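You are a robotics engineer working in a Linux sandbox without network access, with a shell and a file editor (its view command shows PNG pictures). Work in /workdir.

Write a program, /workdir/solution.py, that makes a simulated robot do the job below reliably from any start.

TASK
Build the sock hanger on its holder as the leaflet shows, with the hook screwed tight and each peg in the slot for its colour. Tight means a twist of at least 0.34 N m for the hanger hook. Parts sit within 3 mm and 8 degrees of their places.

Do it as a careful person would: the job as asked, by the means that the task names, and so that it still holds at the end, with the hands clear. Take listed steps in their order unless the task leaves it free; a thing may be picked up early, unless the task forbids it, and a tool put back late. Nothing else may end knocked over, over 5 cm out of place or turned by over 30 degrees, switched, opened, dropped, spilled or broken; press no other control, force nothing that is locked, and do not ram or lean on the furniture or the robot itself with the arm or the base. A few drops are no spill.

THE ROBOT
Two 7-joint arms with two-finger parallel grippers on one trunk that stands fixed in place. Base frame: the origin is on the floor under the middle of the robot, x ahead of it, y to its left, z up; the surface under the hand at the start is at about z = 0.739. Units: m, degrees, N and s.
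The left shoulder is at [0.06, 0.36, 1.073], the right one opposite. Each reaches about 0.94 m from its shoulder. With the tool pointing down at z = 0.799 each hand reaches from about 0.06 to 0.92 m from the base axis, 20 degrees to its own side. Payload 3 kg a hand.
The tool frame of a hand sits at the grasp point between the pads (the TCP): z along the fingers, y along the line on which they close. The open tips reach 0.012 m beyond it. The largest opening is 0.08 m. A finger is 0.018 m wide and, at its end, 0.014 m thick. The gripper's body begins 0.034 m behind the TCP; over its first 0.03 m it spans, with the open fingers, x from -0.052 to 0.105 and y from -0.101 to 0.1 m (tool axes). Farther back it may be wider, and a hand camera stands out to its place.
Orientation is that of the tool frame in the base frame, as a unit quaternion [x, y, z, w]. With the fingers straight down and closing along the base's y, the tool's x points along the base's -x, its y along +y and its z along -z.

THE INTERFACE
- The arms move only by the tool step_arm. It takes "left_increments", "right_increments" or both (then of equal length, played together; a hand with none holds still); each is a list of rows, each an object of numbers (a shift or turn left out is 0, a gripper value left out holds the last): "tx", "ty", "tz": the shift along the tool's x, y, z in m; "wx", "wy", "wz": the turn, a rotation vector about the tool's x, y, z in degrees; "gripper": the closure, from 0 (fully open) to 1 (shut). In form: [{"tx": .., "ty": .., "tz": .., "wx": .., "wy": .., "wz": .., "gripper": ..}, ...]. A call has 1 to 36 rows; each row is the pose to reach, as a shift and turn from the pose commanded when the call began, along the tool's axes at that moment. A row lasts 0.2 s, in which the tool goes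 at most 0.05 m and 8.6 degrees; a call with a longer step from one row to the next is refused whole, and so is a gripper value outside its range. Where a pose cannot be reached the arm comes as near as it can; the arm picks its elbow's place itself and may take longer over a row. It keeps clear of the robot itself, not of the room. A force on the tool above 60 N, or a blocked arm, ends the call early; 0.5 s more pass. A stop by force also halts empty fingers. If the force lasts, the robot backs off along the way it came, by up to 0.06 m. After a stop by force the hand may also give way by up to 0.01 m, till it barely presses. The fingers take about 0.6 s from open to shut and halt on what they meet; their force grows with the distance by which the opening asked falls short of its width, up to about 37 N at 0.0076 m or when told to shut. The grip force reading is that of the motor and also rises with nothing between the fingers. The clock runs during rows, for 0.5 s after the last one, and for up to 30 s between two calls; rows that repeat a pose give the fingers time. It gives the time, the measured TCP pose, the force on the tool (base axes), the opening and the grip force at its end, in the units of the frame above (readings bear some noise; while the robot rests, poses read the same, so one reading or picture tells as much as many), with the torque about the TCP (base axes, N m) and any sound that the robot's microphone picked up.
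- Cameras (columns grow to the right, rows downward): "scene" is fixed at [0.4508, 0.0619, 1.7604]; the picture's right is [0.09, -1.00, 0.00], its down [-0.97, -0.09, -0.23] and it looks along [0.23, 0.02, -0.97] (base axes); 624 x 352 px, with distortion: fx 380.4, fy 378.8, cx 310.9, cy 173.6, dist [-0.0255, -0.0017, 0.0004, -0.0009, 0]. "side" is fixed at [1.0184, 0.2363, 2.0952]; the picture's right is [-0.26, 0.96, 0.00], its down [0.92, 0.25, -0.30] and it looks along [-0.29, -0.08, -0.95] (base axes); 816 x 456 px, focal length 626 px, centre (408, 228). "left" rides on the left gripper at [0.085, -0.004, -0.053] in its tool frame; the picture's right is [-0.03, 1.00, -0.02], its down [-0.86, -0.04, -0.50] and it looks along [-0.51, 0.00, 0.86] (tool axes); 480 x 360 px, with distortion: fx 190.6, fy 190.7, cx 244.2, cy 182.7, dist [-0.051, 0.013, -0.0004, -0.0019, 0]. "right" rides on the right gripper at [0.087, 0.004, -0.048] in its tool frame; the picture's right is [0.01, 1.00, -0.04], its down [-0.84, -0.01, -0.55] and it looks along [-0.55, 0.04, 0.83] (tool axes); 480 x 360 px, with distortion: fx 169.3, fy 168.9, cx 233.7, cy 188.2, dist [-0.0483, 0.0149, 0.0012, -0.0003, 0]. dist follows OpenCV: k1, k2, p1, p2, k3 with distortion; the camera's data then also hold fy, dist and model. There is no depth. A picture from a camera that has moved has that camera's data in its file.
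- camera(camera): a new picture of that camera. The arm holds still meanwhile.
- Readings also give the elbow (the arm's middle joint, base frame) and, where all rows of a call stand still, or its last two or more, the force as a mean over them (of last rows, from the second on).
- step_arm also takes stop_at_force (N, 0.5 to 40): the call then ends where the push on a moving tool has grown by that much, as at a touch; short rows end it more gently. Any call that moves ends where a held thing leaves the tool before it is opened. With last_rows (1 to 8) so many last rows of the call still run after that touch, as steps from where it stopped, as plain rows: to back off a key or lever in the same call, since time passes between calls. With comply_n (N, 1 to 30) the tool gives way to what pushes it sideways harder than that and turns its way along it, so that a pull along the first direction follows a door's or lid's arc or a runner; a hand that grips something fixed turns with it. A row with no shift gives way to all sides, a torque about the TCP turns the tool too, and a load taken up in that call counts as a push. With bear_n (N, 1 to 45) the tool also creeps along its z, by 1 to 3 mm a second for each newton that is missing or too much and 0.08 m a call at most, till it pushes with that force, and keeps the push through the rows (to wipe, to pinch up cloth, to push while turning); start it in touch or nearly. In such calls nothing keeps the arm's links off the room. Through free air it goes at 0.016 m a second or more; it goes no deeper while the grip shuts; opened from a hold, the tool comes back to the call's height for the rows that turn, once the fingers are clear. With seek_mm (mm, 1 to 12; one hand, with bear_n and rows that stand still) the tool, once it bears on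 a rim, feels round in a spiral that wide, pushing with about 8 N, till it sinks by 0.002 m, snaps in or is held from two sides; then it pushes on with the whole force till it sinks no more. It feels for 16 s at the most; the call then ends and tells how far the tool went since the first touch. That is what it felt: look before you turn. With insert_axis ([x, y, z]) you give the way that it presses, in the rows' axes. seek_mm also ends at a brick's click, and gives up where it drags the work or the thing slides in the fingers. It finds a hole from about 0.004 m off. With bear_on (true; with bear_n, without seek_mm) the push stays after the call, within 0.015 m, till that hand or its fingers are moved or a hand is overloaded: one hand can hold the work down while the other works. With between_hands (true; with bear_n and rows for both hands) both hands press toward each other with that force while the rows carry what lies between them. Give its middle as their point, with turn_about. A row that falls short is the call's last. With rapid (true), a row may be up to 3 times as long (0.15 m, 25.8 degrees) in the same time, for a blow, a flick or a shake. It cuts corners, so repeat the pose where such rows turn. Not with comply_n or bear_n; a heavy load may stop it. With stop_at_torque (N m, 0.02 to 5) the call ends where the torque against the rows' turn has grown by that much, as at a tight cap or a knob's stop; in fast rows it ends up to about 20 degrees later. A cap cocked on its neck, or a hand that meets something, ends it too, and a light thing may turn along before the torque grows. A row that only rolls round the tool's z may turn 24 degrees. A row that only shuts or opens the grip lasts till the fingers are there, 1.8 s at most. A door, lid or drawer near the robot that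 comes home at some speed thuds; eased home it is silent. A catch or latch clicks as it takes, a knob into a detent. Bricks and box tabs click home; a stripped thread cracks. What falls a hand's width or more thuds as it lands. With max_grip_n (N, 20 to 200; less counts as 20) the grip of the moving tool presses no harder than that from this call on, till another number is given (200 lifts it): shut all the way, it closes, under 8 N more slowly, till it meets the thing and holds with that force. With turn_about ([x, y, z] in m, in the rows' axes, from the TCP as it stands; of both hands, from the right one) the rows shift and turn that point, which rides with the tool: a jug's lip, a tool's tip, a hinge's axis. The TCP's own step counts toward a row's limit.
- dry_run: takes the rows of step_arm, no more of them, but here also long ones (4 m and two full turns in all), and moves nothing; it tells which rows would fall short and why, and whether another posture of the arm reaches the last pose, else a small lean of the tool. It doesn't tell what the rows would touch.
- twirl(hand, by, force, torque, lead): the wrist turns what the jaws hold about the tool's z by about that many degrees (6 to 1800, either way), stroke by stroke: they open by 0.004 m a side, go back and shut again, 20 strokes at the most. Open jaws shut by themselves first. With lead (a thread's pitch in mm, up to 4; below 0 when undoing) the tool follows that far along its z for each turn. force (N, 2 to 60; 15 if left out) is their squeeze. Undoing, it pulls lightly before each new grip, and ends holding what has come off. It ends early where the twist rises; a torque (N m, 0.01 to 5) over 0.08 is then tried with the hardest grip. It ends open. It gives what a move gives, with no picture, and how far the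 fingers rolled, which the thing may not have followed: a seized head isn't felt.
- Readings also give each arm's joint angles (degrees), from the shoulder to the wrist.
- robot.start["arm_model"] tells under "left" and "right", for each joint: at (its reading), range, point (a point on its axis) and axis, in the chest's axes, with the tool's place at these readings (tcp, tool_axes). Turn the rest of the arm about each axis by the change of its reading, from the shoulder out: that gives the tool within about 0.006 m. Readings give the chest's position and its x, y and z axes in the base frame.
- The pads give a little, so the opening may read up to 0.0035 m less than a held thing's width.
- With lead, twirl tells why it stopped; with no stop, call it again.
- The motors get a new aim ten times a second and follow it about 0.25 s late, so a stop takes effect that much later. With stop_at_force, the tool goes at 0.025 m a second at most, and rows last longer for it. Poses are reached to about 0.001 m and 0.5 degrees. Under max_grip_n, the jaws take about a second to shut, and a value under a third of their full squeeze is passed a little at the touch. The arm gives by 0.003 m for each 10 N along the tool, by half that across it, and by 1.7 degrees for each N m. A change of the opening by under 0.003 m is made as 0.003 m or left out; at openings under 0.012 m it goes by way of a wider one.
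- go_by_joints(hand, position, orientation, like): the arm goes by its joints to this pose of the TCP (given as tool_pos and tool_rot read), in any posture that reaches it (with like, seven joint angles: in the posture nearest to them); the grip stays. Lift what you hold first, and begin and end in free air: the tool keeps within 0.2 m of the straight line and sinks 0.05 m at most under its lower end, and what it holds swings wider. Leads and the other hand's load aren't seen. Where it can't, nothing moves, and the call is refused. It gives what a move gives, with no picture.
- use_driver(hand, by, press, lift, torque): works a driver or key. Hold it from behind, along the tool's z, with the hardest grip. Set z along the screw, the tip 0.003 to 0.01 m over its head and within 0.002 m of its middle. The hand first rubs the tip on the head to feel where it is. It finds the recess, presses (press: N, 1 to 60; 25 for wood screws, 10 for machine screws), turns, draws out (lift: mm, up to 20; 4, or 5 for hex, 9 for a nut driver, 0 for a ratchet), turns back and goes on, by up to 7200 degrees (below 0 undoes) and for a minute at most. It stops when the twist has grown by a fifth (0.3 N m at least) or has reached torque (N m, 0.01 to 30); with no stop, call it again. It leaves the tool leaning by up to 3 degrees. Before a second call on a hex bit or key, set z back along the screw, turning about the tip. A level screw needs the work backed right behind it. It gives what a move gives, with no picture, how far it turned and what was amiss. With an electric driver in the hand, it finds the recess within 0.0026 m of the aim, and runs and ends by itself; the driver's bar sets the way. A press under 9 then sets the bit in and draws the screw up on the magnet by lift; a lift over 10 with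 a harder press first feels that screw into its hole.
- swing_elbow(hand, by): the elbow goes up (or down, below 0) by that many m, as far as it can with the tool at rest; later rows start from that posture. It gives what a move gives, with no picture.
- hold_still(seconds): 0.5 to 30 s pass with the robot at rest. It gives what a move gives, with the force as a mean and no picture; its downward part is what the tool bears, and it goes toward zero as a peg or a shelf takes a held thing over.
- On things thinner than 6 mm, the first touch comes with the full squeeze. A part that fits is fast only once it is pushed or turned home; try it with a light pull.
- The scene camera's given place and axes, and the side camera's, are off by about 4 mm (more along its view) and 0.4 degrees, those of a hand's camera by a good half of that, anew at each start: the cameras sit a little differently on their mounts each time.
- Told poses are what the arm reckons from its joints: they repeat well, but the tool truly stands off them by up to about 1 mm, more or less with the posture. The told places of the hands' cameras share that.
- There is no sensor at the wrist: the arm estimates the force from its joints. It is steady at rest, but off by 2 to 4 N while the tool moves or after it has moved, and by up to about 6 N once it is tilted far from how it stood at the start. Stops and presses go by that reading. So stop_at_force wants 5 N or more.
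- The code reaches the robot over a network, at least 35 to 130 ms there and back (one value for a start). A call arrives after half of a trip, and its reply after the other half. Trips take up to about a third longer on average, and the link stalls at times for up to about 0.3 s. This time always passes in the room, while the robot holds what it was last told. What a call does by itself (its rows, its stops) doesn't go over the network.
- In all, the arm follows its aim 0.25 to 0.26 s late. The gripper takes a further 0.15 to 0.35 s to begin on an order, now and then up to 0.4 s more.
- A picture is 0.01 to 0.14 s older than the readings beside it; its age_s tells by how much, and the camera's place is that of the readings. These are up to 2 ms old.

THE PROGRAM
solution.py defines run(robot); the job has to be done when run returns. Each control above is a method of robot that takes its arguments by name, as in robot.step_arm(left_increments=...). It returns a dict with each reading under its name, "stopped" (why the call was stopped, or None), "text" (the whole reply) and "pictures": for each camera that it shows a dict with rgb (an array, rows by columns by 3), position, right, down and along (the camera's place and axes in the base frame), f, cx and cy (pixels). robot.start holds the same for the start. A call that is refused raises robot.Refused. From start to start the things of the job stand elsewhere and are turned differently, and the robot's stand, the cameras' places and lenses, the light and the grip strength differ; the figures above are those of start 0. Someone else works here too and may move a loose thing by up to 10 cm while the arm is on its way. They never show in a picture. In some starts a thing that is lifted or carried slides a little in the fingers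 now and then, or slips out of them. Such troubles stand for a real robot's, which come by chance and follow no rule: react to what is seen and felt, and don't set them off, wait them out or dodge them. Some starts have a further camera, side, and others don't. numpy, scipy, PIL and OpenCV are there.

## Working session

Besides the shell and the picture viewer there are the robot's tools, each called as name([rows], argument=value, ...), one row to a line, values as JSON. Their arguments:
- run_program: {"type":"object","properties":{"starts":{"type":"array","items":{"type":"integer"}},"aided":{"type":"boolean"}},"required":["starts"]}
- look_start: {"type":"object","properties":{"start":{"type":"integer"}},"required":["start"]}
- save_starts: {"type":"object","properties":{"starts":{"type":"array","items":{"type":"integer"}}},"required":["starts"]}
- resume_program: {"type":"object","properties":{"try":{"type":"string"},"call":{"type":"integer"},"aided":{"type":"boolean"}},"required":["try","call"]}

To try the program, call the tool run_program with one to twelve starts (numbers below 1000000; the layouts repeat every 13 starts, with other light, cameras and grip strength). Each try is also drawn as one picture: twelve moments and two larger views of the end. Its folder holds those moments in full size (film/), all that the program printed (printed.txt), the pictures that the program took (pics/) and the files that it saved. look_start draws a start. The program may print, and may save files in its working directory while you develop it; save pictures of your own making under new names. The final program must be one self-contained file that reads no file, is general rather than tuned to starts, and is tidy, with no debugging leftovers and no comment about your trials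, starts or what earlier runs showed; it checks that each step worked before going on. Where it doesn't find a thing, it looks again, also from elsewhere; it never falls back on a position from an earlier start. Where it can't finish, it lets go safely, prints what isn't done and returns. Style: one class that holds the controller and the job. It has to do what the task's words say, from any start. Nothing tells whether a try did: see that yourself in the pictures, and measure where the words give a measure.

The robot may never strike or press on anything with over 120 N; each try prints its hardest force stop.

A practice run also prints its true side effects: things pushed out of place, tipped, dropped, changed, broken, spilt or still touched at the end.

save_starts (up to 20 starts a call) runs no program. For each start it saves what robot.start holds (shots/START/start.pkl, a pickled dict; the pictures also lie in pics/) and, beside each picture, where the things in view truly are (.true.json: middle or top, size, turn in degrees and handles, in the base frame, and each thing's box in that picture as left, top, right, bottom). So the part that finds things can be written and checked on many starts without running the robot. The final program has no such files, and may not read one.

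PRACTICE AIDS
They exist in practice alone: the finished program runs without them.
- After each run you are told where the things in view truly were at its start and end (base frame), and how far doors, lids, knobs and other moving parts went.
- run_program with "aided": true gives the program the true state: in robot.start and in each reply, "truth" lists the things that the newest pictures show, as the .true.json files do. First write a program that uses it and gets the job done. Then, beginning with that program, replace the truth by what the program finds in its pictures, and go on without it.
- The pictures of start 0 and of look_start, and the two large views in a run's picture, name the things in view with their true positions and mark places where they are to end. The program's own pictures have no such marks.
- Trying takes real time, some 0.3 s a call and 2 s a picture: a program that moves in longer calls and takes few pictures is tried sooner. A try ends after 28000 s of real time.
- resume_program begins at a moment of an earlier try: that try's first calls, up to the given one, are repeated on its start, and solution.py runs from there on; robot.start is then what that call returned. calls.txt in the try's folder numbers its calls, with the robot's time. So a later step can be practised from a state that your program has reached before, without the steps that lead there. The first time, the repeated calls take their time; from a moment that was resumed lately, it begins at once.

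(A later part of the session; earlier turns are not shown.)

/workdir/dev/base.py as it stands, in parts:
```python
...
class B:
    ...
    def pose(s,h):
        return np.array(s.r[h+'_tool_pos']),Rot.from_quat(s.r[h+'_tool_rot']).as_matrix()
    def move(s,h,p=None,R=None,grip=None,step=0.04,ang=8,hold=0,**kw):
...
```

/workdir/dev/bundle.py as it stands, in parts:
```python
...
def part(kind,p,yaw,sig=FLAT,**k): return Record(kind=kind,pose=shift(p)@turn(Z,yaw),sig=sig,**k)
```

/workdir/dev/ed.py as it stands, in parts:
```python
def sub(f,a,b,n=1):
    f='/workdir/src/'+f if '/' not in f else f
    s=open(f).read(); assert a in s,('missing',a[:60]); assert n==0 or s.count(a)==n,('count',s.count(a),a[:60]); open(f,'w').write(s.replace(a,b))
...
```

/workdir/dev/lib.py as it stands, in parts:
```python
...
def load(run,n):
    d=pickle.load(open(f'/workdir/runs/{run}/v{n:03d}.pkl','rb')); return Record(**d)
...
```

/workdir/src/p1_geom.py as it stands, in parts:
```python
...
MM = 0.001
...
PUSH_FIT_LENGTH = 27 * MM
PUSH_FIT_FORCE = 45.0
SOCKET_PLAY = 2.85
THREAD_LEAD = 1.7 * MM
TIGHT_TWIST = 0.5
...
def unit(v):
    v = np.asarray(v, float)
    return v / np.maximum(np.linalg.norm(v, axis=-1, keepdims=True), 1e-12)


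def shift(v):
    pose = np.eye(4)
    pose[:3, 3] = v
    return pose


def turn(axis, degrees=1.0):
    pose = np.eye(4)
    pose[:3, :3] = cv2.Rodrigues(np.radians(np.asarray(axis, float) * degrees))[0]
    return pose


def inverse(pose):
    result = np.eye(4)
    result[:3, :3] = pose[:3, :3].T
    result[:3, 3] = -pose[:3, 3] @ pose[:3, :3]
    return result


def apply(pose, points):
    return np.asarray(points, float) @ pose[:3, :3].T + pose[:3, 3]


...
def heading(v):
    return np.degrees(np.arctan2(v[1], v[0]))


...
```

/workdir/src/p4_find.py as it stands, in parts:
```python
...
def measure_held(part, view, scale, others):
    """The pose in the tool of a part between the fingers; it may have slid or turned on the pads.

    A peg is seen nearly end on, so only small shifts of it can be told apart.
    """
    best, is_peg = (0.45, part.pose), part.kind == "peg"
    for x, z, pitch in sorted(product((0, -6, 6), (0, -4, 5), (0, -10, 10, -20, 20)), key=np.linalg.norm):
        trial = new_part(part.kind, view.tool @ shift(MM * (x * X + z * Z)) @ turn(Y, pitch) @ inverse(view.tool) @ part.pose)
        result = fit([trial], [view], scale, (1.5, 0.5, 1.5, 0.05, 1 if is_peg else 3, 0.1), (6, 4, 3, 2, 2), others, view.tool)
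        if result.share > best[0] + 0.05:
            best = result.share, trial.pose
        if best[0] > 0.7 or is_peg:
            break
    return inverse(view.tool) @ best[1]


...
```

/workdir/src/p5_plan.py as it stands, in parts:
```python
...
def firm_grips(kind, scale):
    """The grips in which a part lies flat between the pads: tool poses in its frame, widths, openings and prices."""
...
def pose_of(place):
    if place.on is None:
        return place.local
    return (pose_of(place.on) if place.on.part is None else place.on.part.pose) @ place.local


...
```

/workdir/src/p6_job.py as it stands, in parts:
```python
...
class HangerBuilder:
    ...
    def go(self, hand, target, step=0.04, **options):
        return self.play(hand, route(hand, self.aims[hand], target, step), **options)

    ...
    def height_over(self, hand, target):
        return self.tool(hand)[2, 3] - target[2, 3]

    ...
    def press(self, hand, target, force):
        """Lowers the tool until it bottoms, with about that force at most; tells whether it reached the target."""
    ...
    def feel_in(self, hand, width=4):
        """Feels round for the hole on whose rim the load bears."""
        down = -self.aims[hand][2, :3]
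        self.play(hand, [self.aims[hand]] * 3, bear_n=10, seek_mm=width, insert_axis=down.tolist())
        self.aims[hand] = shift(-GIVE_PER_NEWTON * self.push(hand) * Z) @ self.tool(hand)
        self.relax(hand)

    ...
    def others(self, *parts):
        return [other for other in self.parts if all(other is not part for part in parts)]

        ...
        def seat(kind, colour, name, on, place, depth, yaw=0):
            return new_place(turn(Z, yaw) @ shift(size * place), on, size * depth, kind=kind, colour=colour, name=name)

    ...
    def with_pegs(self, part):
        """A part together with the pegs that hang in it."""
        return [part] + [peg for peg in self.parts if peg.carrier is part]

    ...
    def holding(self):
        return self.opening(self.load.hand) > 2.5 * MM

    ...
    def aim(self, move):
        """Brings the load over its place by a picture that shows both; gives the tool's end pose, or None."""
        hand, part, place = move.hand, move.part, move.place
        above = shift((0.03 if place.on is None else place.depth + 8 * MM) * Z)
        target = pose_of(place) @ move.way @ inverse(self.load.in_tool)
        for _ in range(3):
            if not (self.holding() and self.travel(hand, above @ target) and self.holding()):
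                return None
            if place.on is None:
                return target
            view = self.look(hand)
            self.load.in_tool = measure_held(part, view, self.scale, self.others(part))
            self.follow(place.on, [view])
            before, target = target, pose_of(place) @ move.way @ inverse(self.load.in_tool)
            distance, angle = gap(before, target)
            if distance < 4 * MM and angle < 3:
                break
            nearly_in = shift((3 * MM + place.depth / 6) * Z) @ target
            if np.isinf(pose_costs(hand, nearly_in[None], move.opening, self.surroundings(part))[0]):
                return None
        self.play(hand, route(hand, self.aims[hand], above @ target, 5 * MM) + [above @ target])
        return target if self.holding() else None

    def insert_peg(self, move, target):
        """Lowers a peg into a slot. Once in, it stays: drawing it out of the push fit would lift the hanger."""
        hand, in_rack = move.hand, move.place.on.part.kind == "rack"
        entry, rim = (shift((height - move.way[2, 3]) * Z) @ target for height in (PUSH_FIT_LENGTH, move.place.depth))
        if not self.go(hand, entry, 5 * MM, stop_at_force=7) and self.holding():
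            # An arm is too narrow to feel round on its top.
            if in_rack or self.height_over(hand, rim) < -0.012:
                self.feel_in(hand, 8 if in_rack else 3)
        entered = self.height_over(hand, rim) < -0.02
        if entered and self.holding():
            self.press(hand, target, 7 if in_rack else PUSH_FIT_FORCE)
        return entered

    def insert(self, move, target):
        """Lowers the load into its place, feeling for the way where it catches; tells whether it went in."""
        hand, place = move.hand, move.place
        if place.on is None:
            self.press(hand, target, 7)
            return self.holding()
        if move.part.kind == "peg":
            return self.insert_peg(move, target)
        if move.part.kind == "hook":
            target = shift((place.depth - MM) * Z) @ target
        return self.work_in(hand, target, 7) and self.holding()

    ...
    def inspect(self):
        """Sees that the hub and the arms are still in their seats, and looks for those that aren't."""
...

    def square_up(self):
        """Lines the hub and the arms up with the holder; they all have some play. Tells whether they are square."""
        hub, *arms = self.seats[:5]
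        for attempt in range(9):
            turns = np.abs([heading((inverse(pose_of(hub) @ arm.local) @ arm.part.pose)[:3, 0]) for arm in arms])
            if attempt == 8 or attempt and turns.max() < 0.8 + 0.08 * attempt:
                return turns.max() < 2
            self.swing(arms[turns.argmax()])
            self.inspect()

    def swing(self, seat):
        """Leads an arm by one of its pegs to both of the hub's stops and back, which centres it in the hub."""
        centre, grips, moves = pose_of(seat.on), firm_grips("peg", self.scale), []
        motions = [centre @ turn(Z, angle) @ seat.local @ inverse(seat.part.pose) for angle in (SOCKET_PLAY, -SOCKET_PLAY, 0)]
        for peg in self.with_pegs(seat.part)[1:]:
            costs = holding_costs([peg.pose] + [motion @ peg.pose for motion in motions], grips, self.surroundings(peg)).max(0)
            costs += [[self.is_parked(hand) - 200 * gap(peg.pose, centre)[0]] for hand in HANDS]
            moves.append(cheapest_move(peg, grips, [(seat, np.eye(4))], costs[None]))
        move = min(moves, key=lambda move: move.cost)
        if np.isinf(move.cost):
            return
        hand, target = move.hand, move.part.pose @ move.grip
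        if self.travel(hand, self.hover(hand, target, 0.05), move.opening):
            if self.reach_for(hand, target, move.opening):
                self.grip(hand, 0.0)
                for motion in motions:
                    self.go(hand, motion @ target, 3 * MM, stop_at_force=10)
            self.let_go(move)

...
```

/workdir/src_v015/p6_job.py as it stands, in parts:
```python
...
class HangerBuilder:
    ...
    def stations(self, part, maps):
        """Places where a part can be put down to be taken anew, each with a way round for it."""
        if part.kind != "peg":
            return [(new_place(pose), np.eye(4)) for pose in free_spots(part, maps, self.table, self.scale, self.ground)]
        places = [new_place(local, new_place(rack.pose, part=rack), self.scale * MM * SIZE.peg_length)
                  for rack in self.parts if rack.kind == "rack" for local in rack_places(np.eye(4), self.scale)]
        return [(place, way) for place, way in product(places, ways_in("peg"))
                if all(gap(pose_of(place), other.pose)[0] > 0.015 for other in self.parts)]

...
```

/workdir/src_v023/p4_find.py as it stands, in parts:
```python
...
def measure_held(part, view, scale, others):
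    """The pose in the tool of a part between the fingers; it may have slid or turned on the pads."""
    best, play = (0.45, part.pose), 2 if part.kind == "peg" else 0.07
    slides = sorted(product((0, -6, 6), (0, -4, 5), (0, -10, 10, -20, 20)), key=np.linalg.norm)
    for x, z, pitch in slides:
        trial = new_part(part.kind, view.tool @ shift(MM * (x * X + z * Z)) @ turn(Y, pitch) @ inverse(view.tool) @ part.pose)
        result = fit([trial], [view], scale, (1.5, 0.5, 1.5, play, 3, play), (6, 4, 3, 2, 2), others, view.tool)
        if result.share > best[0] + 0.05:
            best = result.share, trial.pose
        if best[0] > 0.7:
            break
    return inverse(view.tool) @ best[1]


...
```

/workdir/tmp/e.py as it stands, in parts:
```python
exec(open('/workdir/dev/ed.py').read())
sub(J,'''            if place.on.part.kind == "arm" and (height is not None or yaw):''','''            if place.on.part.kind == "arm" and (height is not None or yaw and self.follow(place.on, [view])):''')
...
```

```bash
cd /workdir/dev && export OMP_NUM_THREADS=1 && cat > h8.py <<'E'
from lib import *
cases=pickle.load(open('/workdir/tmp/heldpegs.pkl','rb'))
for c in cases:
    x=c['true']; T=c['view'].tool
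    u=unit(T[:3,0]*(1,1,0)); w=np.cross(Z,u)
    d0=1000*(x['centre']-apply(c['part'].pose,c['c0']))
    dy=(x['yaw']-heading(c['part'].pose[:3,0])+90)%180-90
    if np.linalg.norm(d0)>2.3 or x['tilt']>=2 or abs(dy)>5: print(c['run'],c['n'],c['view'].hand,'pitch %.0f'%np.degrees(np.arcsin(T[2,0])),'x %.1f y %.1f z %.1f'%(d0@u,d0@w,d0[2]),'tilt',x['tilt'],'spin %.0f'%dy)
E
python h8.py; cd ..; dev/ln 024_start12 1335 1375 200
```

```text
020_start10 127 right pitch -10 x -2.2 y -0.5 z 0.9 tilt 1 spin 1
020_start10 162 right pitch 0 x -32.2 y 8.5 z -80.5 tilt 0 spin 0
020_start3 77 right pitch -20 x -0.8 y 0.8 z -2.5 tilt 0 spin 0
020_start3 102 left pitch -20 x -0.8 y 0.2 z -2.4 tilt 0 spin -1
020_start3 108 left pitch -10 x -2.1 y 0.1 z -1.3 tilt 0 spin 1
020_start3 111 right pitch -10 x -29.3 y -8.7 z -83.8 tilt 4 spin 0
020_start8 88 left pitch -50 x -2.0 y -1.2 z 0.1 tilt 4 spin -13
020_start9 123 right pitch -0 x -30.3 y -6.2 z -78.9 tilt 0 spin 0
023_start14 72 right pitch -20 x 23.1 y -21.9 z -82.3 tilt 0 spin -2
023_start15 56 left pitch 0 x -2.9 y 0.3 z -0.0 tilt 0 spin 0
023_start15 87 right pitch -0 x -31.5 y -7.4 z -80.2 tilt 2 spin 1
023_start16 75 left pitch -0 x -1.8 y 1.0 z -1.1 tilt 0 spin 4
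023_start16 91 right pitch -10 x -32.8 y -6.5 z -81.6 tilt 0 spin 1
023_start17 84 right pitch -10 x 39.4 y 22.6 z -67.0 tilt 14 spin 35
023_start17 106 left pitch -45 x 153.6 y 35.3 z -92.5 tilt 0 spin -25
023_start17 110 right pitch 0 x -0.1 y 1.2 z -90.7 tilt 0 spin -1
023_start17 116 right pitch -0 x -0.2 y 2.6 z -91.3 tilt 0 spin -4
023_start18 46 left pitch -30 x -2.0 y 1.1 z -0.6 tilt 0 spin -0
023_start18 78 right pitch -0 x 0.8 y -0.1 z -2.2 tilt 0 spin 3
023_start18 82 right pitch -0 x -29.6 y -8.3 z -77.8 tilt 0 spin 0
023_start20 84 right pitch -20 x -1.2 y 0.4 z -2.8 tilt 1 spin -6
023_start20 90 right pitch -10 x -30.1 y -9.6 z -78.3 tilt 1 spin -1
023_start23 69 right pitch -10 x -0.0 y -1.0 z -2.2 tilt 1 spin 2
023_start23 72 right pitch -10 x -0.8 y -0.4 z -2.2 tilt 0 spin -0
023_start23 78 right pitch -0 x -2.3 y -0.4 z -2.9 tilt 0 spin -0
023_start23 81 right pitch 20 x -1.4 y 1.0 z -2.6 tilt 0 spin 1
023_start23 84 right pitch -10 x -0.8 y -0.7 z -2.4 tilt 0 spin 0
023_start23 97 right pitch 30 x 0.2 y 1.3 z -2.2 tilt 1 spin -3
023_start23 100 right pitch 10 x -1.5 y 1.0 z -2.0 tilt 0 spin 2
023_start23 103 right pitch 0 x -32.2 y 7.9 z -80.5 tilt 1 spin -3
023_start24 67 right pitch 0 x 0.3 y 0.3 z -0.6 tilt 0 spin -22
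024_start0 78 right pitch -0 x -32.8 y 1.6 z -79.0 tilt 0 spin 1
024_start10 98 right pitch -0 x -32.7 y -0.0 z -80.4 tilt 0 spin -1
024_start12 67 right pitch -10 x -0.5 y 0.5 z -0.4 tilt 0 spin 6
024_start12 95 right pitch 0 x -34.3 y 1.6 z -82.4 tilt 0 spin 3
024_start15 56 right pitch -10 x -0.3 y 0.1 z -2.5 tilt 0 spin 0
024_start15 59 left pitch 0 x -2.2 y 0.4 z -0.8 tilt 0 spin -0
024_start15 62 left pitch -0 x -1.8 y -0.9 z -1.7 tilt 1 spin -0
024_start15 96 right pitch -0 x -32.3 y 1.2 z -78.5 tilt 3 spin 1
024_start17 103 right pitch -30 x -0.8 y -31.7 z -89.3 tilt 0 spin -1
024_start17 131 right pitch -45 x -0.7 y 0.6 z -0.4 tilt 2 spin 5
024_start20 91 right pitch -0 x -32.2 y 0.6 z -78.8 tilt 0 spin 0
024_start22 90 right pitch -0 x -32.0 y 0.0 z -78.3 tilt 0 spin 0
024_start24 69 right pitch -0 x 1.1 y 0.5 z -0.4 tilt 0 spin -18
024_start6 69 right pitch -20 x 28.9 y -17.5 z -81.6 tilt 0 spin -2
024_start8 53 right pitch -10 x -2.1 y -1.0 z -2.1 tilt 0 spin -0
024_start8 78 right pitch -20 x -28.8 y -17.5 z -78.5 tilt 0 spin 3
 #513 r 1r g28 [ 729.2 -355.6 892.8] F [-0.9, 1.6, -1.2] Tz 0.1 w28.4/0 t1009 
 #514 r 1r [ 729.4 -355.2 873.5] F [0.3, 0.7, -2.3] Tz -0.03 w28.4/0 t1010 
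 #515 r 8r {'saf': 9} [ 729.8 -355.7 833.2] F [-0.3, 0.5, 0.4] Tz 0.11 w28.4/0 t1012 
 #516 r 1r g0 [ 729.8 -355.5 833. ] F [-0.9, 0.8, -0.1] Tz 0.17 w18.4/47 t1014 
 #517 r 8r [ 730.1 -355.8 918.6] F [-1.0, 1.5, -2.8] Tz 0.33 w18.4/47 t1016 
 travel right (847.9 86.3 938.3|y18.1 t140.0)
 #518 r 20r [847. 86.5 958. ] F [-2.6, -0.3, 0.1] Tz -0.3 w18.4/48 t1020 
 #519 r 2r [847.3 86.4 937.9] F [-3.9, -0.7, 1.9] Tz -0.26 w18.4/47 t1021 
 PIC 84 right
 held peg 0.67 n26 /1 d [ 0.8 0.4 -1.2] [ 0.2 -0.7 0. ] (848.1 86.8 920.0|y-131.7 t0.8) TRUE d[-0.5 -0.9 -0.1] y-129.0 t0
 refit arm 0.96 n46 /8 d [0.2 0.6 0. ] [ 0. 0. -0.1] (819.1 54.4 806.4|y48.1 t0.0) TRUE d[ 0.9 -1.4 -1.2] y48.0 t0
 #521 r 2r [846.9 87.2 939. ] F [-3.7, 0.3, 1.0] Tz -0.43 w18.4/47 t1023 
 =aim (847.6 86.5 856.8|y18.1 t140.7) 
 insert_peg move[13.9 right peg/red(847.5 87.5 921.1|y-132.0 t0.2) grip(0.0 0.0 16.7|y150.0 t140.0) end(848.2 86.8 838.9|y-131.9 t0.0) final=red peg of arm 1] (847.6 86.5 856.8|y18.1 t140.7)
 #522 r 13r {'saf': 7} [847.1 86.7 922.3] F [-3.4, 0.8, 1.2] Tz -0.37 w18.4/48 t1024 STOP r6 force
 =insert_peg False 
 =insert False 
 #523 r 7r [ 847.1 86.3 1005.3] F [-1.7, -1.3, -0.7] Tz -0.27 w18.4/47 t1027 
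 travel right (847.6 86.5 939.6|y18.1 t140.7)
 #524 r 4r [847.7 86.7 939.2] F [-4.2, 2.0, -0.1] Tz -0.39 w18.4/47 t1028 
 PIC 85 right
 held peg 0.83 n29 /1 d [-0.5 0.7 -0.3] [-0.1 0.3 -0. ] (847.8 87.8 921.0|y-132.0 t0.5) TRUE d[ 0.4 -2. 0.9] y-129.0 t1
 refit arm 0.93 n51 /8 d [-0.3 0.2 0. ] [ 0. -0. 0.] (818.9 54.7 806.4|y48.1 t0.0) TRUE d[ 1.1 -1.7 -1.2] y48.0 t0
 #526 r 2r [848.2 85.8 939.1] F [-4.6, 0.4, 0.6] Tz -0.24 w18.4/47 t1029 
 =aim (847.8 86.0 857.1|y18.1 t140.5) 
 insert_peg move[13.9 right peg/red(848.4 86.7 920.9|y-132.0 t0.2) grip(0.0 0.0 16.7|y150.0 t140.0) end(847.9 87.1 838.9|y-131.9 t0.0) final=red peg of arm 1] (847.8 86.0 857.1|y18.1 t140.5)
 #527 r 13r {'saf': 7} [847.5 86.3 874.7] F [-4.6, 0.8, 1.8] Tz -0.23 w18.4/47 t1032 
 #528 r 3r {'saf': 40.0} [848.1 86.6 866.7] F [-5.0, 0.1, 8.6] Tz -0.23 w18.4/47 t1034 
 #529 r 8r {'saf': 36.4} [848.5 86.2 851.8] F [-6.3, -2.9, 10.3] Tz -0.21 w18.4/48 t1036 
 #530 r 1r [848.5 86.1 851.8] F [-4.7, -0.7, 4.8] Tz -0.21 w18.4/47 t1037 
```

```bash
cd /workdir; dev/ln 024_start24 1125 1260 190 | grep -v "^ *travel\|refit" | head -90
```

```text
 #438 r 18r [ 626.5 -311.3 919.4] F [0.0, 0.9, 1.0] Tz 0.18 w17.4/48 t862 
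 PIC 72 right
 held peg 0.62 n42 /1 d [-0.6 0.1 -1.2] [ 0.2 -0. -0. ] (625.3 -311.4 904.5|y73.9 t0.5) TRUE d[ 1.6 3.2 -0. ] y61.0 t7
 #440 r 2r [ 626.3 -311.3 919.9] F [0.7, 0.0, 1.7] Tz 0.16 w17.4/48 t863 
 =aim (625.7 -311.8 841.1|y-105.9 t178.1) 
 insert_peg move[1.2 right peg/blue(625.1 -311.6 905.0|y74.5 t0.2) grip(0.0 0.0 13.2|y180.0 t180.0) end(624.5 -312.0 826.2|y74.0 t0.0) final=station] (625.7 -311.8 841.1|y-105.9 t178.1)
 #441 r 13r {'saf': 7} [ 626.4 -311.6 903.2] F [0.1, 2.3, 2.4] Tz 0.14 w17.4/48 t865 STOP r6 force
 feel_in right 8
 #442 r 3r {'bear_n': 10, 'seek_mm': 8, 'insert_axis': [-0.03318072081910717, -0.002612214201564527, 0.9994459545682747]} [ 624.7 -306.5 899.8] F [-3.2, 0.8, 10.1] Tz 0.14 w17.4/48 t882 {'th
 #443 r 1r [ 624.5 -306.3 899.8] F [-0.5, 1.6, 2.1] Tz 0.14 w17.4/48 t883 
 =insert_peg False 
 =insert False 
 #444 r 7r [ 623.7 -306.4 979.3] F [2.1, 1.0, 0.5] Tz 0.18 w17.4/48 t885 
 #445 r 4r [ 625.5 -311.5 921.2] F [0.7, 0.2, 2.3] Tz 0.17 w17.4/48 t886 
 PIC 73 right
 held peg 0.47 n32 /1 d [-0. 0. -0.] [-0. 0. 0.] (624.3 -311.8 906.3|y73.9 t0.4) TRUE d[3.6 7. 2.2] y63.0 t14
 #447 r 2r [ 625.3 -311.5 921.2] F [0.8, 0.1, 2.1] Tz 0.17 w17.4/48 t887 
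 =aim (625.7 -311.8 841.1|y-105.9 t178.1) 
 insert_peg move[1.2 right peg/blue(624.1 -311.8 906.3|y73.9 t0.3) grip(0.0 0.0 13.2|y180.0 t180.0) end(624.5 -312.0 826.2|y74.0 t0.0) final=station] (625.7 -311.8 841.1|y-105.9 t178.1)
 #448 r 13r {'saf': 7} [ 626. -312.3 900.9] F [1.6, 0.4, 2.6] Tz 0.04 w17.4/48 t889 STOP r6 force
 feel_in right 8
 #449 r 3r {'bear_n': 10, 'seek_mm': 8, 'insert_axis': [-0.03799925397538119, 0.003946130222297336, 0.9992699759092049]} [ 622.3 -310.4 868.9] F [0.5, 0.7, 1.6] Tz 0.17 w17.4/48 t899 STOP st
 #450 r 5r {'saf': 7.0} [ 622.4 -310.6 868.4] F [2.2, 0.7, 1.5] Tz 0.11 w17.4/48 t900 STOP r2 force
 =press False 
 =insert_peg True 
 =insert True 
 =deliver True 
 =put_aside True 
 #451 r 1r g27 [ 622.4 -310.6 868.4] F [2.0, 0.4, 1.8] Tz 0.09 w27.6/0 t901 
 #452 r 4r [ 622.1 -310.7 913.3] F [1.6, 1.7, 0.1] Tz 0.04 w27.6/0 t902 
 PIC 74 right
 height_in_place peg/blue(621.3 -310.8 853.5|y75.5 t0.4) station view74
 look_at [ 0.6245 -0.312 0.8172] 0.16 0
 #454 r 10r g80 [ 629.2 -311.9 906.2] F [0.4, 1.6, 2.0] Tz 0.05 w79.8/0 t905 
 PIC 75 right
 height_in_place peg/blue(621.3 -310.8 853.5|y75.5 t0.4) station view75
 look_at [ 0.6245 -0.312 0.8172] 0.16 60
 #456 r 8r g80 [ 627.2 -307.7 906. ] F [1.4, -0.8, 1.0] Tz 0.11 w79.8/0 t908 
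 PIC 76 right
 height_in_place peg/blue(621.3 -310.8 853.5|y75.5 t0.4) station view76
 look_at [ 0.6245 -0.312 0.8172] 0.16 -60
 #458 r 16r g80 [ 627.5 -316.3 905.8] F [2.2, -0.1, 0.6] Tz 0.16 w79.8/0 t912 
 PIC 77 right
 height_in_place peg/blue(621.3 -310.8 853.5|y75.5 t0.4) station view77
 =sits False 
 search peg/blue(621.3 -310.8 853.5|y75.5 t0.4)
 look_at [ 0.6213 -0.3108 0.7393] 0.3 -70
 #460 r 3r g80 [ 598.8 -249.3 948.4] F [0.9, 0.9, 0.1] Tz 0.09 w79.8/0 t913 
 PIC 78 right
 look_at [ 0.6213 -0.3108 0.7393] 0.3 70
 #462 r 18r g80 [ 598.9 -371.9 949.4] F [1.9, 1.7, 1.5] Tz 0.07 w79.8/0 t918 
 PIC 79 right
 look_at [ 0.628 -0.292 0.8223] 0.16 -110
 #464 r 20r g80 [ 627.3 -300.6 912.6] F [0.9, 0.1, 1.6] Tz 0.15 w79.8/0 t922 
 #465 r 1r g80 [ 628.3 -297.3 910.3] F [1.3, 0.3, 1.6] Tz 0.17 w79.8/0 t923 
 PIC 80 right
 look_at [ 0.628 -0.292 0.8223] 0.16 0
 #467 r 12r g80 [ 632.7 -292. 910.7] F [0.3, 0.3, 2.4] Tz 0.04 w79.8/0 t926 
 PIC 81 right
 look_at [ 0.628 -0.292 0.8223] 0.16 110
 #469 r 14r g80 [ 626.4 -287.1 911.1] F [0.6, 0.4, 1.4] Tz 0.06 w79.8/0 t930 
 PIC 82 right
 take_note peg/blue(628.6 -290.4 816.9|y97.2 t0.0) view82
 =search True cpu2.7
 inspect
 look_at [ 0.7295 -0.0725 0.8193] 0.22 0 -10
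 #471 r 16r g80 [705.4 -72.1 960.1] F [0.6, 0.0, 0.7] Tz 0.05 w79.8/0 t936 
 PIC 83 right
 look_at [ 0.7295 -0.0729 0.8193] 0.22 50 -10
 #473 r 7r g80 [713.7 -92.9 960.1] F [1.2, 1.8, 1.1] Tz 0.08 w79.8/0 t940 
 PIC 84 right
 look_at [ 0.7295 -0.0728 0.8193] 0.22 -50 -10
 #475 r 13r g80 [729.4 -72.4 962.2] F [0.2, -0.9, 2.6] Tz -0.01 w79.8/0 t944 
```

```bash
cd /workdir; dev/ln 024_start12 1575 1842 190 | grep -v "travel\|look_at\|PIC\|refit holder\|inspect" | sed 's/refit \([a-z]*\) \([0-9.]* n[0-9]*\) .*(\(.*\) [0-9.]*|y\([-0-9.]*\) t.*TRUE d\(\[.*\]\) y\([-0-9.]*\).*/\1 \3 y\4 T\5 \6/' | grep -v "g80\|g27\|g28\|saf': 9" | head -100
```

```text
 arm 705.7 -73.0 y-130.6 T[ 0.3 -0. -1.2] -131.0
 peg 677.4 -106.0 y-130.6 T[22.6 25. -0.1] -128.0
 =height_in_place 6.893e-05 
 =sits True 
 hub 762.5 -9.4 y46.1 T[-0.5 -0.6 -0.2] 46.0
 arm 819.2 53.2 y47.9 T[ 0.8 -0.2 -1.2] 48.0
 arm 697.4 45.5 y140.5 T[ 0.6 0.5 -1.2] 140.0
 arm 705.9 -72.9 y-130.5 T[ 0.1 -0.1 -1.2] -131.0
 arm 826.0 -65.1 y-40.2 T[ 1. 0.1 -1.2] -40.0
=advance None cpu4.6
square_up
 swing arm 2
 #602 r 1r [663.7 73.9 884.2] F [-2.9, 1.2, 0.0] Tz -0.14 w27.7/0 t1171 
 #604 r 1r g0 [663.5 73.7 843. ] F [-0.4, 1.4, -0.4] Tz 0.06 w18.4/46 t1174 
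 #605 r 1r {'saf': 10} [662.6 72. 843.1] F [0.0, 2.2, -1.7] Tz 0.1 w18.4/47 t1175 
 #606 r 5r {'saf': 10} [665.3 75.7 843.1] F [-4.9, -0.4, 0.3] Tz 0.11 w18.4/47 t1176 STOP r4 force
 #607 r 1r {'saf': 10} [665.8 76.3 843.2] F [-5.3, -1.1, 0.6] Tz 0.0 w18.4/47 t1177 
 #609 r 4r [667.6 76.4 888.5] F [-2.3, 0.2, -0.2] Tz -0.12 w28.1/0 t1180 
 hub 762.0 -8.8 y47.3 T[-0. -1.2 -0.2] 46.0
 arm 819.0 53.0 y47.7 T[ 1. -0. -1.2] 48.0
 arm 697.9 46.6 y139.5 T[ 0.1 -0.6 -1.2] 140.0
 arm 705.2 -72.1 y-130.9 T[ 0.8 -0.9 -1.2] -131.0
 arm 825.1 -64.9 y-40.4 T[ 0.9 -1.1 -1.2] -40.0
 swing arm 4
 #616 r 1r [858.5 -93.2 886.4] F [-2.2, 0.1, -0.4] Tz -0.05 w27.7/0 t1198 
 #618 r 1r g0 [858.5 -93.5 846.2] F [-2.4, -1.0, 1.0] Tz 0.01 w18.4/47 t1201 
 #619 r 2r {'saf': 10} [861.2 -90.5 846.4] F [-3.9, -0.9, 0.8] Tz 0.09 w18.4/47 t1202 
 #620 r 5r {'saf': 10} [ 852.6 -100. 846.6] F [-2.0, 1.6, 2.0] Tz -0.1 w18.4/47 t1203 
 #621 r 3r {'saf': 10} [857.2 -95.4 846.3] F [-4.0, -2.0, 1.1] Tz 0.08 w18.4/47 t1204 
 #623 r 4r [857.2 -95.1 890.9] F [-1.5, 1.1, 0.2] Tz -0.07 w28.4/0 t1207 
 hub 762.8 -9.1 y47.8 T[ 0.2 0.1 -0.2] 48.0
 arm 817.5 55.1 y49.5 T[ 0.5 -0.1 -1.2] 50.0
 arm 696.4 44.1 y141.9 T[ 0.6 -0.1 -1.2] 142.0
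 arm 708.4 -74.5 y-128.6 T[ 0.6 -0.5 -1.2] -129.0
 arm 824.9 -66.9 y-42.7 T[ 1.1 -0.1 -1.2] -43.0
 swing arm 2
 #630 r 1r [662.8 71.2 884.3] F [0.7, 0.0, 3.0] Tz -0.11 w28.1/0 t1225 
 #632 r 1r g0 [662. 70.9 843. ] F [-2.3, -0.2, 0.8] Tz -0.12 w18.4/47 t1228 
 #633 r 1r {'saf': 10} [662.3 72.5 843.2] F [-1.5, 0.7, 1.4] Tz 0.04 w18.4/47 t1229 
 #634 r 5r {'saf': 10} [669.9 80.2 843.3] F [-7.8, -4.0, 1.7] Tz -0.09 w18.4/47 t1231 
 #635 r 3r {'saf': 10} [666.6 77. 843.1] F [1.9, 0.0, 1.1] Tz -0.05 w18.4/47 t1232 
 #637 r 4r [666.7 76.5 888.2] F [-1.1, 0.5, 1.0] Tz -0.17 w28.1/0 t1234 
 hub 762.0 -8.8 y46.9 T[ 0. -1.2 -0.2] 47.0
 arm 817.8 54.1 y48.7 T[ 1.2 -0.1 -1.2] 49.0
 arm 698.4 47.5 y138.4 T[ 0.6 -0.5 -1.2] 138.0
 arm 706.0 -73.1 y-129.9 T[ 1. -0.9 -1.2] -130.0
 arm 822.6 -68.0 y-43.8 T[ 1.4 -1. -1.2] -44.0
 swing arm 3
 #643 r 1r [ 678.4 -106.4 883.9] F [-1.1, 2.4, -0.6] Tz 0.14 w27.7/0 t1248 
 #645 r 1r g0 [ 678. -106.5 843.8] F [-0.4, 1.0, 0.6] Tz -0.05 w18.4/47 t1252 
 #646 r 2r {'saf': 10} [ 681. -108.6 843.5] F [-0.7, 0.7, 0.5] Tz 0.02 w18.4/47 t1252 
 #647 r 5r {'saf': 10} [ 674. -102.8 843.5] F [5.0, -4.4, 1.4] Tz 0.4 w18.4/47 t1254 
 #648 r 3r {'saf': 10} [ 675.7 -104.7 843.4] F [-0.4, -0.7, 1.4] Tz -0.14 w18.4/47 t1255 
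 #650 r 4r [ 676.5 -104.6 888.3] F [-1.0, 0.3, 0.2] Tz -0.15 w28.1/0 t1258 
 hub 762.2 -8.7 y45.7 T[-0.2 -1.3 -0.2] 46.0
 arm 819.2 53.4 y47.7 T[ 0.8 -0.4 -1.2] 48.0
 arm 699.6 48.9 y137.3 T[ 0.4 -0.9 -1.2] 137.0
 arm 704.7 -71.6 y-131.3 T[ 0.3 -1.4 -1.2] -131.0
 arm 821.7 -68.7 y-44.7 T[ 1.3 -1.3 -1.2] -45.0
 swing arm 4
 #655 r 1r [853.3 -99.2 885.4] F [-2.3, 1.0, -1.7] Tz -0.06 w28.1/0 t1267 
 #657 r 1r g0 [852.6 -98.9 847.3] F [-4.2, 1.6, 2.9] Tz -0.16 w17.6/47 t1272 
 #658 r 5r {'saf': 10} [861.5 -90.5 847.3] F [-3.0, 0.2, 4.1] Tz -0.2 w17.6/47 t1274 
 #659 r 5r {'saf': 10} [853.7 -98.7 847.4] F [-0.9, 2.4, 5.1] Tz -0.31 w17.6/47 t1275 
 #660 r 3r {'saf': 10} [857.3 -95. 847.5] F [-3.8, 1.2, 6.0] Tz -0.17 w17.6/47 t1276 
 #662 r 4r [857.4 -95.7 890. ] F [-2.2, 0.0, 0.0] Tz -0.15 w27.7/0 t1279 
 hub 762.9 -9.2 y47.6 T[ 0.1 -0.8 -0.2] 48.0
 arm 817.1 55.6 y50.3 T[ 0.9 -0.6 -1.2] 50.0
 arm 698.0 45.8 y140.0 T[ 0. 0.2 -1.2] 140.0
 arm 708.4 -74.4 y-128.8 T[ 0.6 -0.6 -1.2] -129.0
 arm 825.5 -66.5 y-42.2 T[ 0.5 -0.5 -1.2] -42.0
 swing arm 3
 #667 r 1r [ 681.6 -108.2 883. ] F [-1.1, 0.6, 0.4] Tz -0.11 w27.7/0 t1289 
 #669 r 1r g0 [ 681.5 -108.5 843.3] F [0.0, 1.3, 2.2] Tz -0.05 w18.4/47 t1292 
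 #670 r 1r {'saf': 10} [ 680.5 -108.7 843.3] F [0.3, 2.5, 1.8] Tz -0.14 w18.4/47 t1293 
 #671 r 5r {'saf': 10} [ 675.1 -103.6 843.3] F [3.3, -2.0, -0.4] Tz 0.16 w18.4/47 t1295 STOP r5 force
 #672 r 1r {'saf': 10} [ 675.6 -104.1 843.4] F [0.3, 0.1, -0.5] Tz -0.25 w18.4/48 t1296 
 #674 r 4r [ 674.4 -103.4 889.2] F [-3.0, 0.0, -1.2] Tz -0.15 w28.1/0 t1298 
 hub 762.2 -9.0 y45.8 T[-0.2 -1. -0.2] 46.0
 arm 818.9 53.1 y47.8 T[ 1.1 -0.1 -1.2] 48.0
 arm 699.6 48.5 y137.4 T[ 0.4 -0.5 -1.2] 137.0
 arm 704.7 -71.8 y-131.5 T[ 0.3 -1.2 -1.2] -131.0
 arm 821.9 -69.0 y-44.7 T[ 1.1 -1. -1.2] -45.0
 swing arm 4
 #679 r 1r [853.1 -99.6 886. ] F [-0.4, -1.5, 1.8] Tz 0.04 w28.1/0 t1309 
 #681 r 1r g0 [852.7 -99.3 845.6] F [-2.6, -2.8, 1.3] Tz 0.09 w18.4/47 t1313 
 #682 r 5r {'saf': 10} [861.6 -89.8 845.4] F [-2.0, -0.6, 1.8] Tz -0.06 w18.4/46 t1314 
 #683 r 5r {'saf': 10} [852.8 -99.5 845.7] F [-2.9, 0.7, 2.3] Tz 0.06 w18.4/47 t1316 
 #684 r 3r {'saf': 10} [857.4 -94.7 845.7] F [-1.7, 1.0, 1.4] Tz -0.14 w18.4/47 t1317 
 #686 r 4r [857.2 -95.3 890.4] F [0.1, 1.0, 0.9] Tz -0.24 w28.4/0 t1319 
 hub 762.5 -9.1 y49.0 T[ 0.5 -0.9 -0.2] 48.0
 arm 816.6 55.3 y50.1 T[ 1.4 -0.3 -1.2] 50.0
 arm 697.6 45.6 y140.0 T[ 0.4 0.4 -1.2] 140.0
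 arm 707.9 -74.3 y-128.8 T[ 1.1 -0.7 -1.2] -129.0
 arm 825.0 -66.5 y-42.0 T[ 1. -0.5 -1.2] -42.0
 swing arm 3
 #691 r 1r [ 680.6 -108.7 883. ] F [-0.7, 1.6, 0.1] Tz -0.01 w28.1/0 t1329 
 #693 r 1r g0 [ 680.7 -108. 843.2] F [-0.6, 0.2, 1.5] Tz -0.14 w18.4/47 t1332 
 #694 r 1r {'saf': 10} [ 681. -108.5 843.2] F [-1.8, 1.6, 2.0] Tz -0.08 w18.4/47 t1333 
 #695 r 5r {'saf': 10} [ 673.8 -102.5 843.3] F [7.2, -3.3, 0.8] Tz 0.47 w18.4/47 t1335 
```

```bash
cd /workdir/dev && cat > sq.py <<'E'
import numpy as np
def trial(rng, algo, **k):
    play=rng.uniform(1.8,2.3); lost=rng.choice([rng.uniform(.4,1.3),rng.uniform(1,3)],p=[.8,.2])*rng.uniform(.7,1.4,4)
    S=dict(h=-play+abs(rng.normal(0,.7)),r=np.clip(rng.normal(1.5,1.7,4),-5,5),n=0)
    bias=rng.normal(0,.3)
    def measure(): return S['h']+bias+rng.normal(0,.5), S['h']+S['r']+rng.normal(0,.22,4)
    def swing(i,angles,seen):
        S['n']+=1; err=S['h']+S['r'][i]-seen+rng.normal(0,.2)
        for a in angles:
            a=a+err+rng.normal(0,.1); cur=S['h']+S['r'][i]; d=a-cur; s=np.sign(d); d=max(abs(d)-.2,0)
            room=play-s*S['h']; m=min(d,room); S['h']+=s*m; d-=m
            S['r'][i]+=s*max(d-(lost[i]-.2),0)
    algo(measure,swing,**k)
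    return S['n'],np.abs(S['h']+S['r']).max(),np.abs(S['r']).max()
def old(measure,swing):
    for attempt in range(9):
        h,t=measure()
        if attempt==8 or attempt and np.abs(t).max()<.8+.08*attempt: return
        i=np.abs(t).argmax(); swing(i,(2.85,-2.85,0),t[i])
def new(measure,swing,gain=.7,thr=.7,tol=.7,grow=.04,lim=1.8,N=12):
    reach=np.full(4,2.85); sides=np.zeros(4)
    for attempt in range(N+1):
        h,t=measure(); o=t-h; i=np.abs(o).argmax()
        if attempt==N or np.abs(t).max()<tol+grow*attempt and abs(o[i])<lim: return
        A=[]
        if abs(o[i])>thr and (np.ptp(o)>1 or abs(o[i])>lim):
            reach[i]-=gain*o[i]*sides[i]; sides[i]=-np.sign(o[i]); A=[sides[i]*reach[i]]; o[i]=0
        swing(i,A+[o[i]-(o.max()+o.min())/2],t[i])
def new2(measure,swing,gain=.7,tol=.7,grow=.04,lim=1.8,N=12,pt=1):
    reach=np.full(4,2.85); sides=np.zeros(4)
    for attempt in range(N+1):
        h,t=measure(); o=t-np.clip(np.median(t),h-pt,h+pt); i=np.abs(o).argmax()
        if attempt==N or max(np.abs(t).max(),abs(o[i]))<tol+grow*attempt: return
        A=[]
        if abs(o[i])>tol:
            reach[i]-=gain*o[i]*sides[i]; sides[i]=-np.sign(o[i]); A=[sides[i]*reach[i]+(t[i]-o[i]-h)]; o[i]=0
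        swing(i,A+[o[i]-(o.max()+o.min())/2],t[i])
def rep(name,algo,**k):
    rng=np.random.default_rng(0); R=np.array([trial(rng,algo,**k) for _ in range(2000)])
    print(name,k,'n %.1f'%R[:,0].mean(),'abs p50 %.2f p95 %.2f >1.2: %.3f'%(*np.percentile(R[:,1],(50,95)),(R[:,1]>1.2).mean()),'rel p95 %.2f >2.5: %.3f'%(np.percentile(R[:,2],95),(R[:,2]>2.5).mean()))
rep('old',old)
for g in (.5,.7,1): rep('new',new,gain=g)
rep('new',new,tol=.6); rep('new',new,tol=.8); rep('new',new,N=15)
for g in (.5,.7,1): rep('new2',new2,gain=g)
rep('new2',new2,pt=.7); rep('new2',new2,pt=1.3); rep('new2',new2,tol=.6); rep('new2',new2,N=15)
E
python sq.py
```

```text
old {} n 3.7 abs p50 0.74 p95 2.24 >1.2: 0.120 rel p95 1.96 >2.5: 0.013
new {'gain': 0.5} n 4.9 abs p50 0.62 p95 1.03 >1.2: 0.018 rel p95 1.28 >2.5: 0.001
new {'gain': 0.7} n 4.7 abs p50 0.62 p95 1.01 >1.2: 0.011 rel p95 1.33 >2.5: 0.001
new {'gain': 1} n 4.8 abs p50 0.64 p95 1.02 >1.2: 0.015 rel p95 1.36 >2.5: 0.000
new {'tol': 0.6} n 5.2 abs p50 0.59 p95 0.95 >1.2: 0.006 rel p95 1.23 >2.5: 0.000
new {'tol': 0.8} n 4.3 abs p50 0.67 p95 1.09 >1.2: 0.018 rel p95 1.40 >2.5: 0.002
new {'N': 15} n 4.8 abs p50 0.62 p95 1.01 >1.2: 0.008 rel p95 1.33 >2.5: 0.000
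new2 {'gain': 0.5} n 4.9 abs p50 0.61 p95 1.03 >1.2: 0.017 rel p95 1.82 >2.5: 0.002
new2 {'gain': 0.7} n 4.8 abs p50 0.61 p95 1.00 >1.2: 0.012 rel p95 1.83 >2.5: 0.001
new2 {'gain': 1} n 5.0 abs p50 0.62 p95 1.00 >1.2: 0.005 rel p95 1.89 >2.5: 0.002
new2 {'pt': 0.7} n 5.1 abs p50 0.61 p95 1.01 >1.2: 0.010 rel p95 1.56 >2.5: 0.000
new2 {'pt': 1.3} n 4.6 abs p50 0.61 p95 0.98 >1.2: 0.007 rel p95 2.11 >2.5: 0.006
new2 {'tol': 0.6} n 5.5 abs p50 0.57 p95 0.95 >1.2: 0.008 rel p95 1.77 >2.5: 0.001
new2 {'N': 15} n 4.9 abs p50 0.61 p95 1.00 >1.2: 0.008 rel p95 1.80 >2.5: 0.001
```

```bash
cd /workdir && cp -r src src_v024 && cat dev/ed.py && cat > /tmp/e1.py <<'E'
exec(open('/workdir/dev/ed.py').read())
s=open(J).read()
a=s.index("    def square_up(self):"); b=s.index("        for peg in self.with_pegs(seat.part)[1:]:")
s=s[:a]+'''    def square_up(self):
        """Lines the arms up with the hub and the hub with the holder; they all have some play. Tells whether they are square."""
        hub, *arms = self.seats[:5]
        reaches, sides = np.full(4, SOCKET_PLAY), np.zeros(4)
        for attempt in range(13):
            turns = np.array([heading((inverse(pose_of(hub) @ arm.local) @ arm.part.pose)[:3, 0]) for arm in arms])
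            skews = turns - heading((inverse(pose_of(hub)) @ hub.part.pose)[:3, 0])
            worst, angles = np.abs(skews).argmax(), []
            if attempt == 12 or np.abs(turns).max() < 0.7 + 0.04 * attempt and abs(skews[worst]) < 1.8:
                return np.abs(turns).max() < 1.5
            if abs(skews[worst]) > (0.7 if np.ptp(skews) > 1 else 1.8):
                # The hook clamps the arms, so one turns in the hub only once the hub is pushed against its stop.
                reaches[worst] -= 0.7 * skews[worst] * sides[worst]
                sides[worst], skews[worst] = -np.sign(skews[worst]), 0
                angles.append(sides[worst] * reaches[worst])
            self.swing(arms[worst], angles + [skews[worst] - (skews.max() + skews.min()) / 2])
            self.inspect()

    def swing(self, seat, angles):
        """Leads an arm by one of its pegs through these angles about the holder's axis."""
        centre, grips, moves = pose_of(seat.on), firm_grips("peg", self.scale), []
        motions = [centre @ turn(Z, angle) @ seat.local @ inverse(seat.part.pose) for angle in angles]
'''+s[b:]
s=s.replace("self.go(hand, motion @ target, 3 * MM, stop_at_force=10)","self.go(hand, motion @ target, 2 * MM, stop_at_force=20)")
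a=s.index("    def insert_peg(self"); b=s.index("    def insert(self")
s=s[:a]+'''    def insert_peg(self, move, target):
        """Lowers a peg into a slot, trying a little to each side while it lands on the rim.

        Once in, it stays: drawing it out of the push fit would lift the hanger.
        """
        hand, slot = move.hand, pose_of(move.place)
        for aside in PROBES:
            tried = shift(slot[:3, :2] @ aside) @ target
            entry, rim = (shift((height - move.way[2, 3]) * Z) @ tried for height in (PUSH_FIT_LENGTH, move.place.depth))
            if aside.any():
                self.play(hand, [shift(6 * MM * Z) @ pose for pose in (self.aims[hand], self.aims[hand], rim, rim)])
            free = self.go(hand, entry, 5 * MM, stop_at_force=7)
            if self.height_over(hand, rim) < -4 * MM:
                if not free and self.holding():
                    self.feel_in(hand, 3)
                if self.holding():
                    self.press(hand, tried, 7 if move.place.on.part.kind == "rack" else PUSH_FIT_FORCE)
                return True
            if not self.holding():
                break
        return False

'''+s[b:]
s=s.replace('''            self.load.in_tool = measure_held(part, view, self.scale, self.others(part))
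''','''            if part.kind != "peg":
                self.load.in_tool = measure_held(part, view, self.scale, self.others(part))
''')
open(J,'w').write(s)
sub(F,'''it may have slid or turned on the pads.

    A peg is seen nearly end on, so only small shifts of it can be told apart.
    """
    best, is_peg = (0.45, part.pose), part.kind == "peg"
''','''it may have slid or turned on the pads."""
    best = 0.45, part.pose
''')
sub(F,"1 if is_peg else 3","3")
sub(F," or is_peg:",":")
sub(G,"SOCKET_PLAY = 2.85\n","PROBES = MM * np.array([(0, 0), (0, 3), (0, -3), (7, 0), (-7, 0)])\nSOCKET_PLAY = 2.85\n")
E
python /tmp/e1.py && diff -r src src_v024 | wc -l
```

```text
def sub(f,a,b,n=1):
    f='/workdir/src/'+f if '/' not in f else f
    s=open(f).read(); assert a in s,('missing',a[:60]); assert n==0 or s.count(a)==n,('count',s.count(a),a[:60]); open(f,'w').write(s.replace(a,b))
def between(f,a,b,new):
    f='/workdir/src/'+f if '/' not in f else f
    s=open(f).read(); i=s.index(a); j=s.index(b,i+1); open(f,'w').write(s[:i]+new+s[j:])
G,S,V,F,P,J='p1_geom.py p2_shapes.py p3_vision.py p4_find.py p5_plan.py p6_job.py'.split()Traceback (most recent call last):
  File "/tmp/e1.py", line 2, in <module>
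    s=open(J).read()
      ~~~~^^^
FileNotFoundError: [Errno 2] No such file or directory: 'p6_job.py'
```

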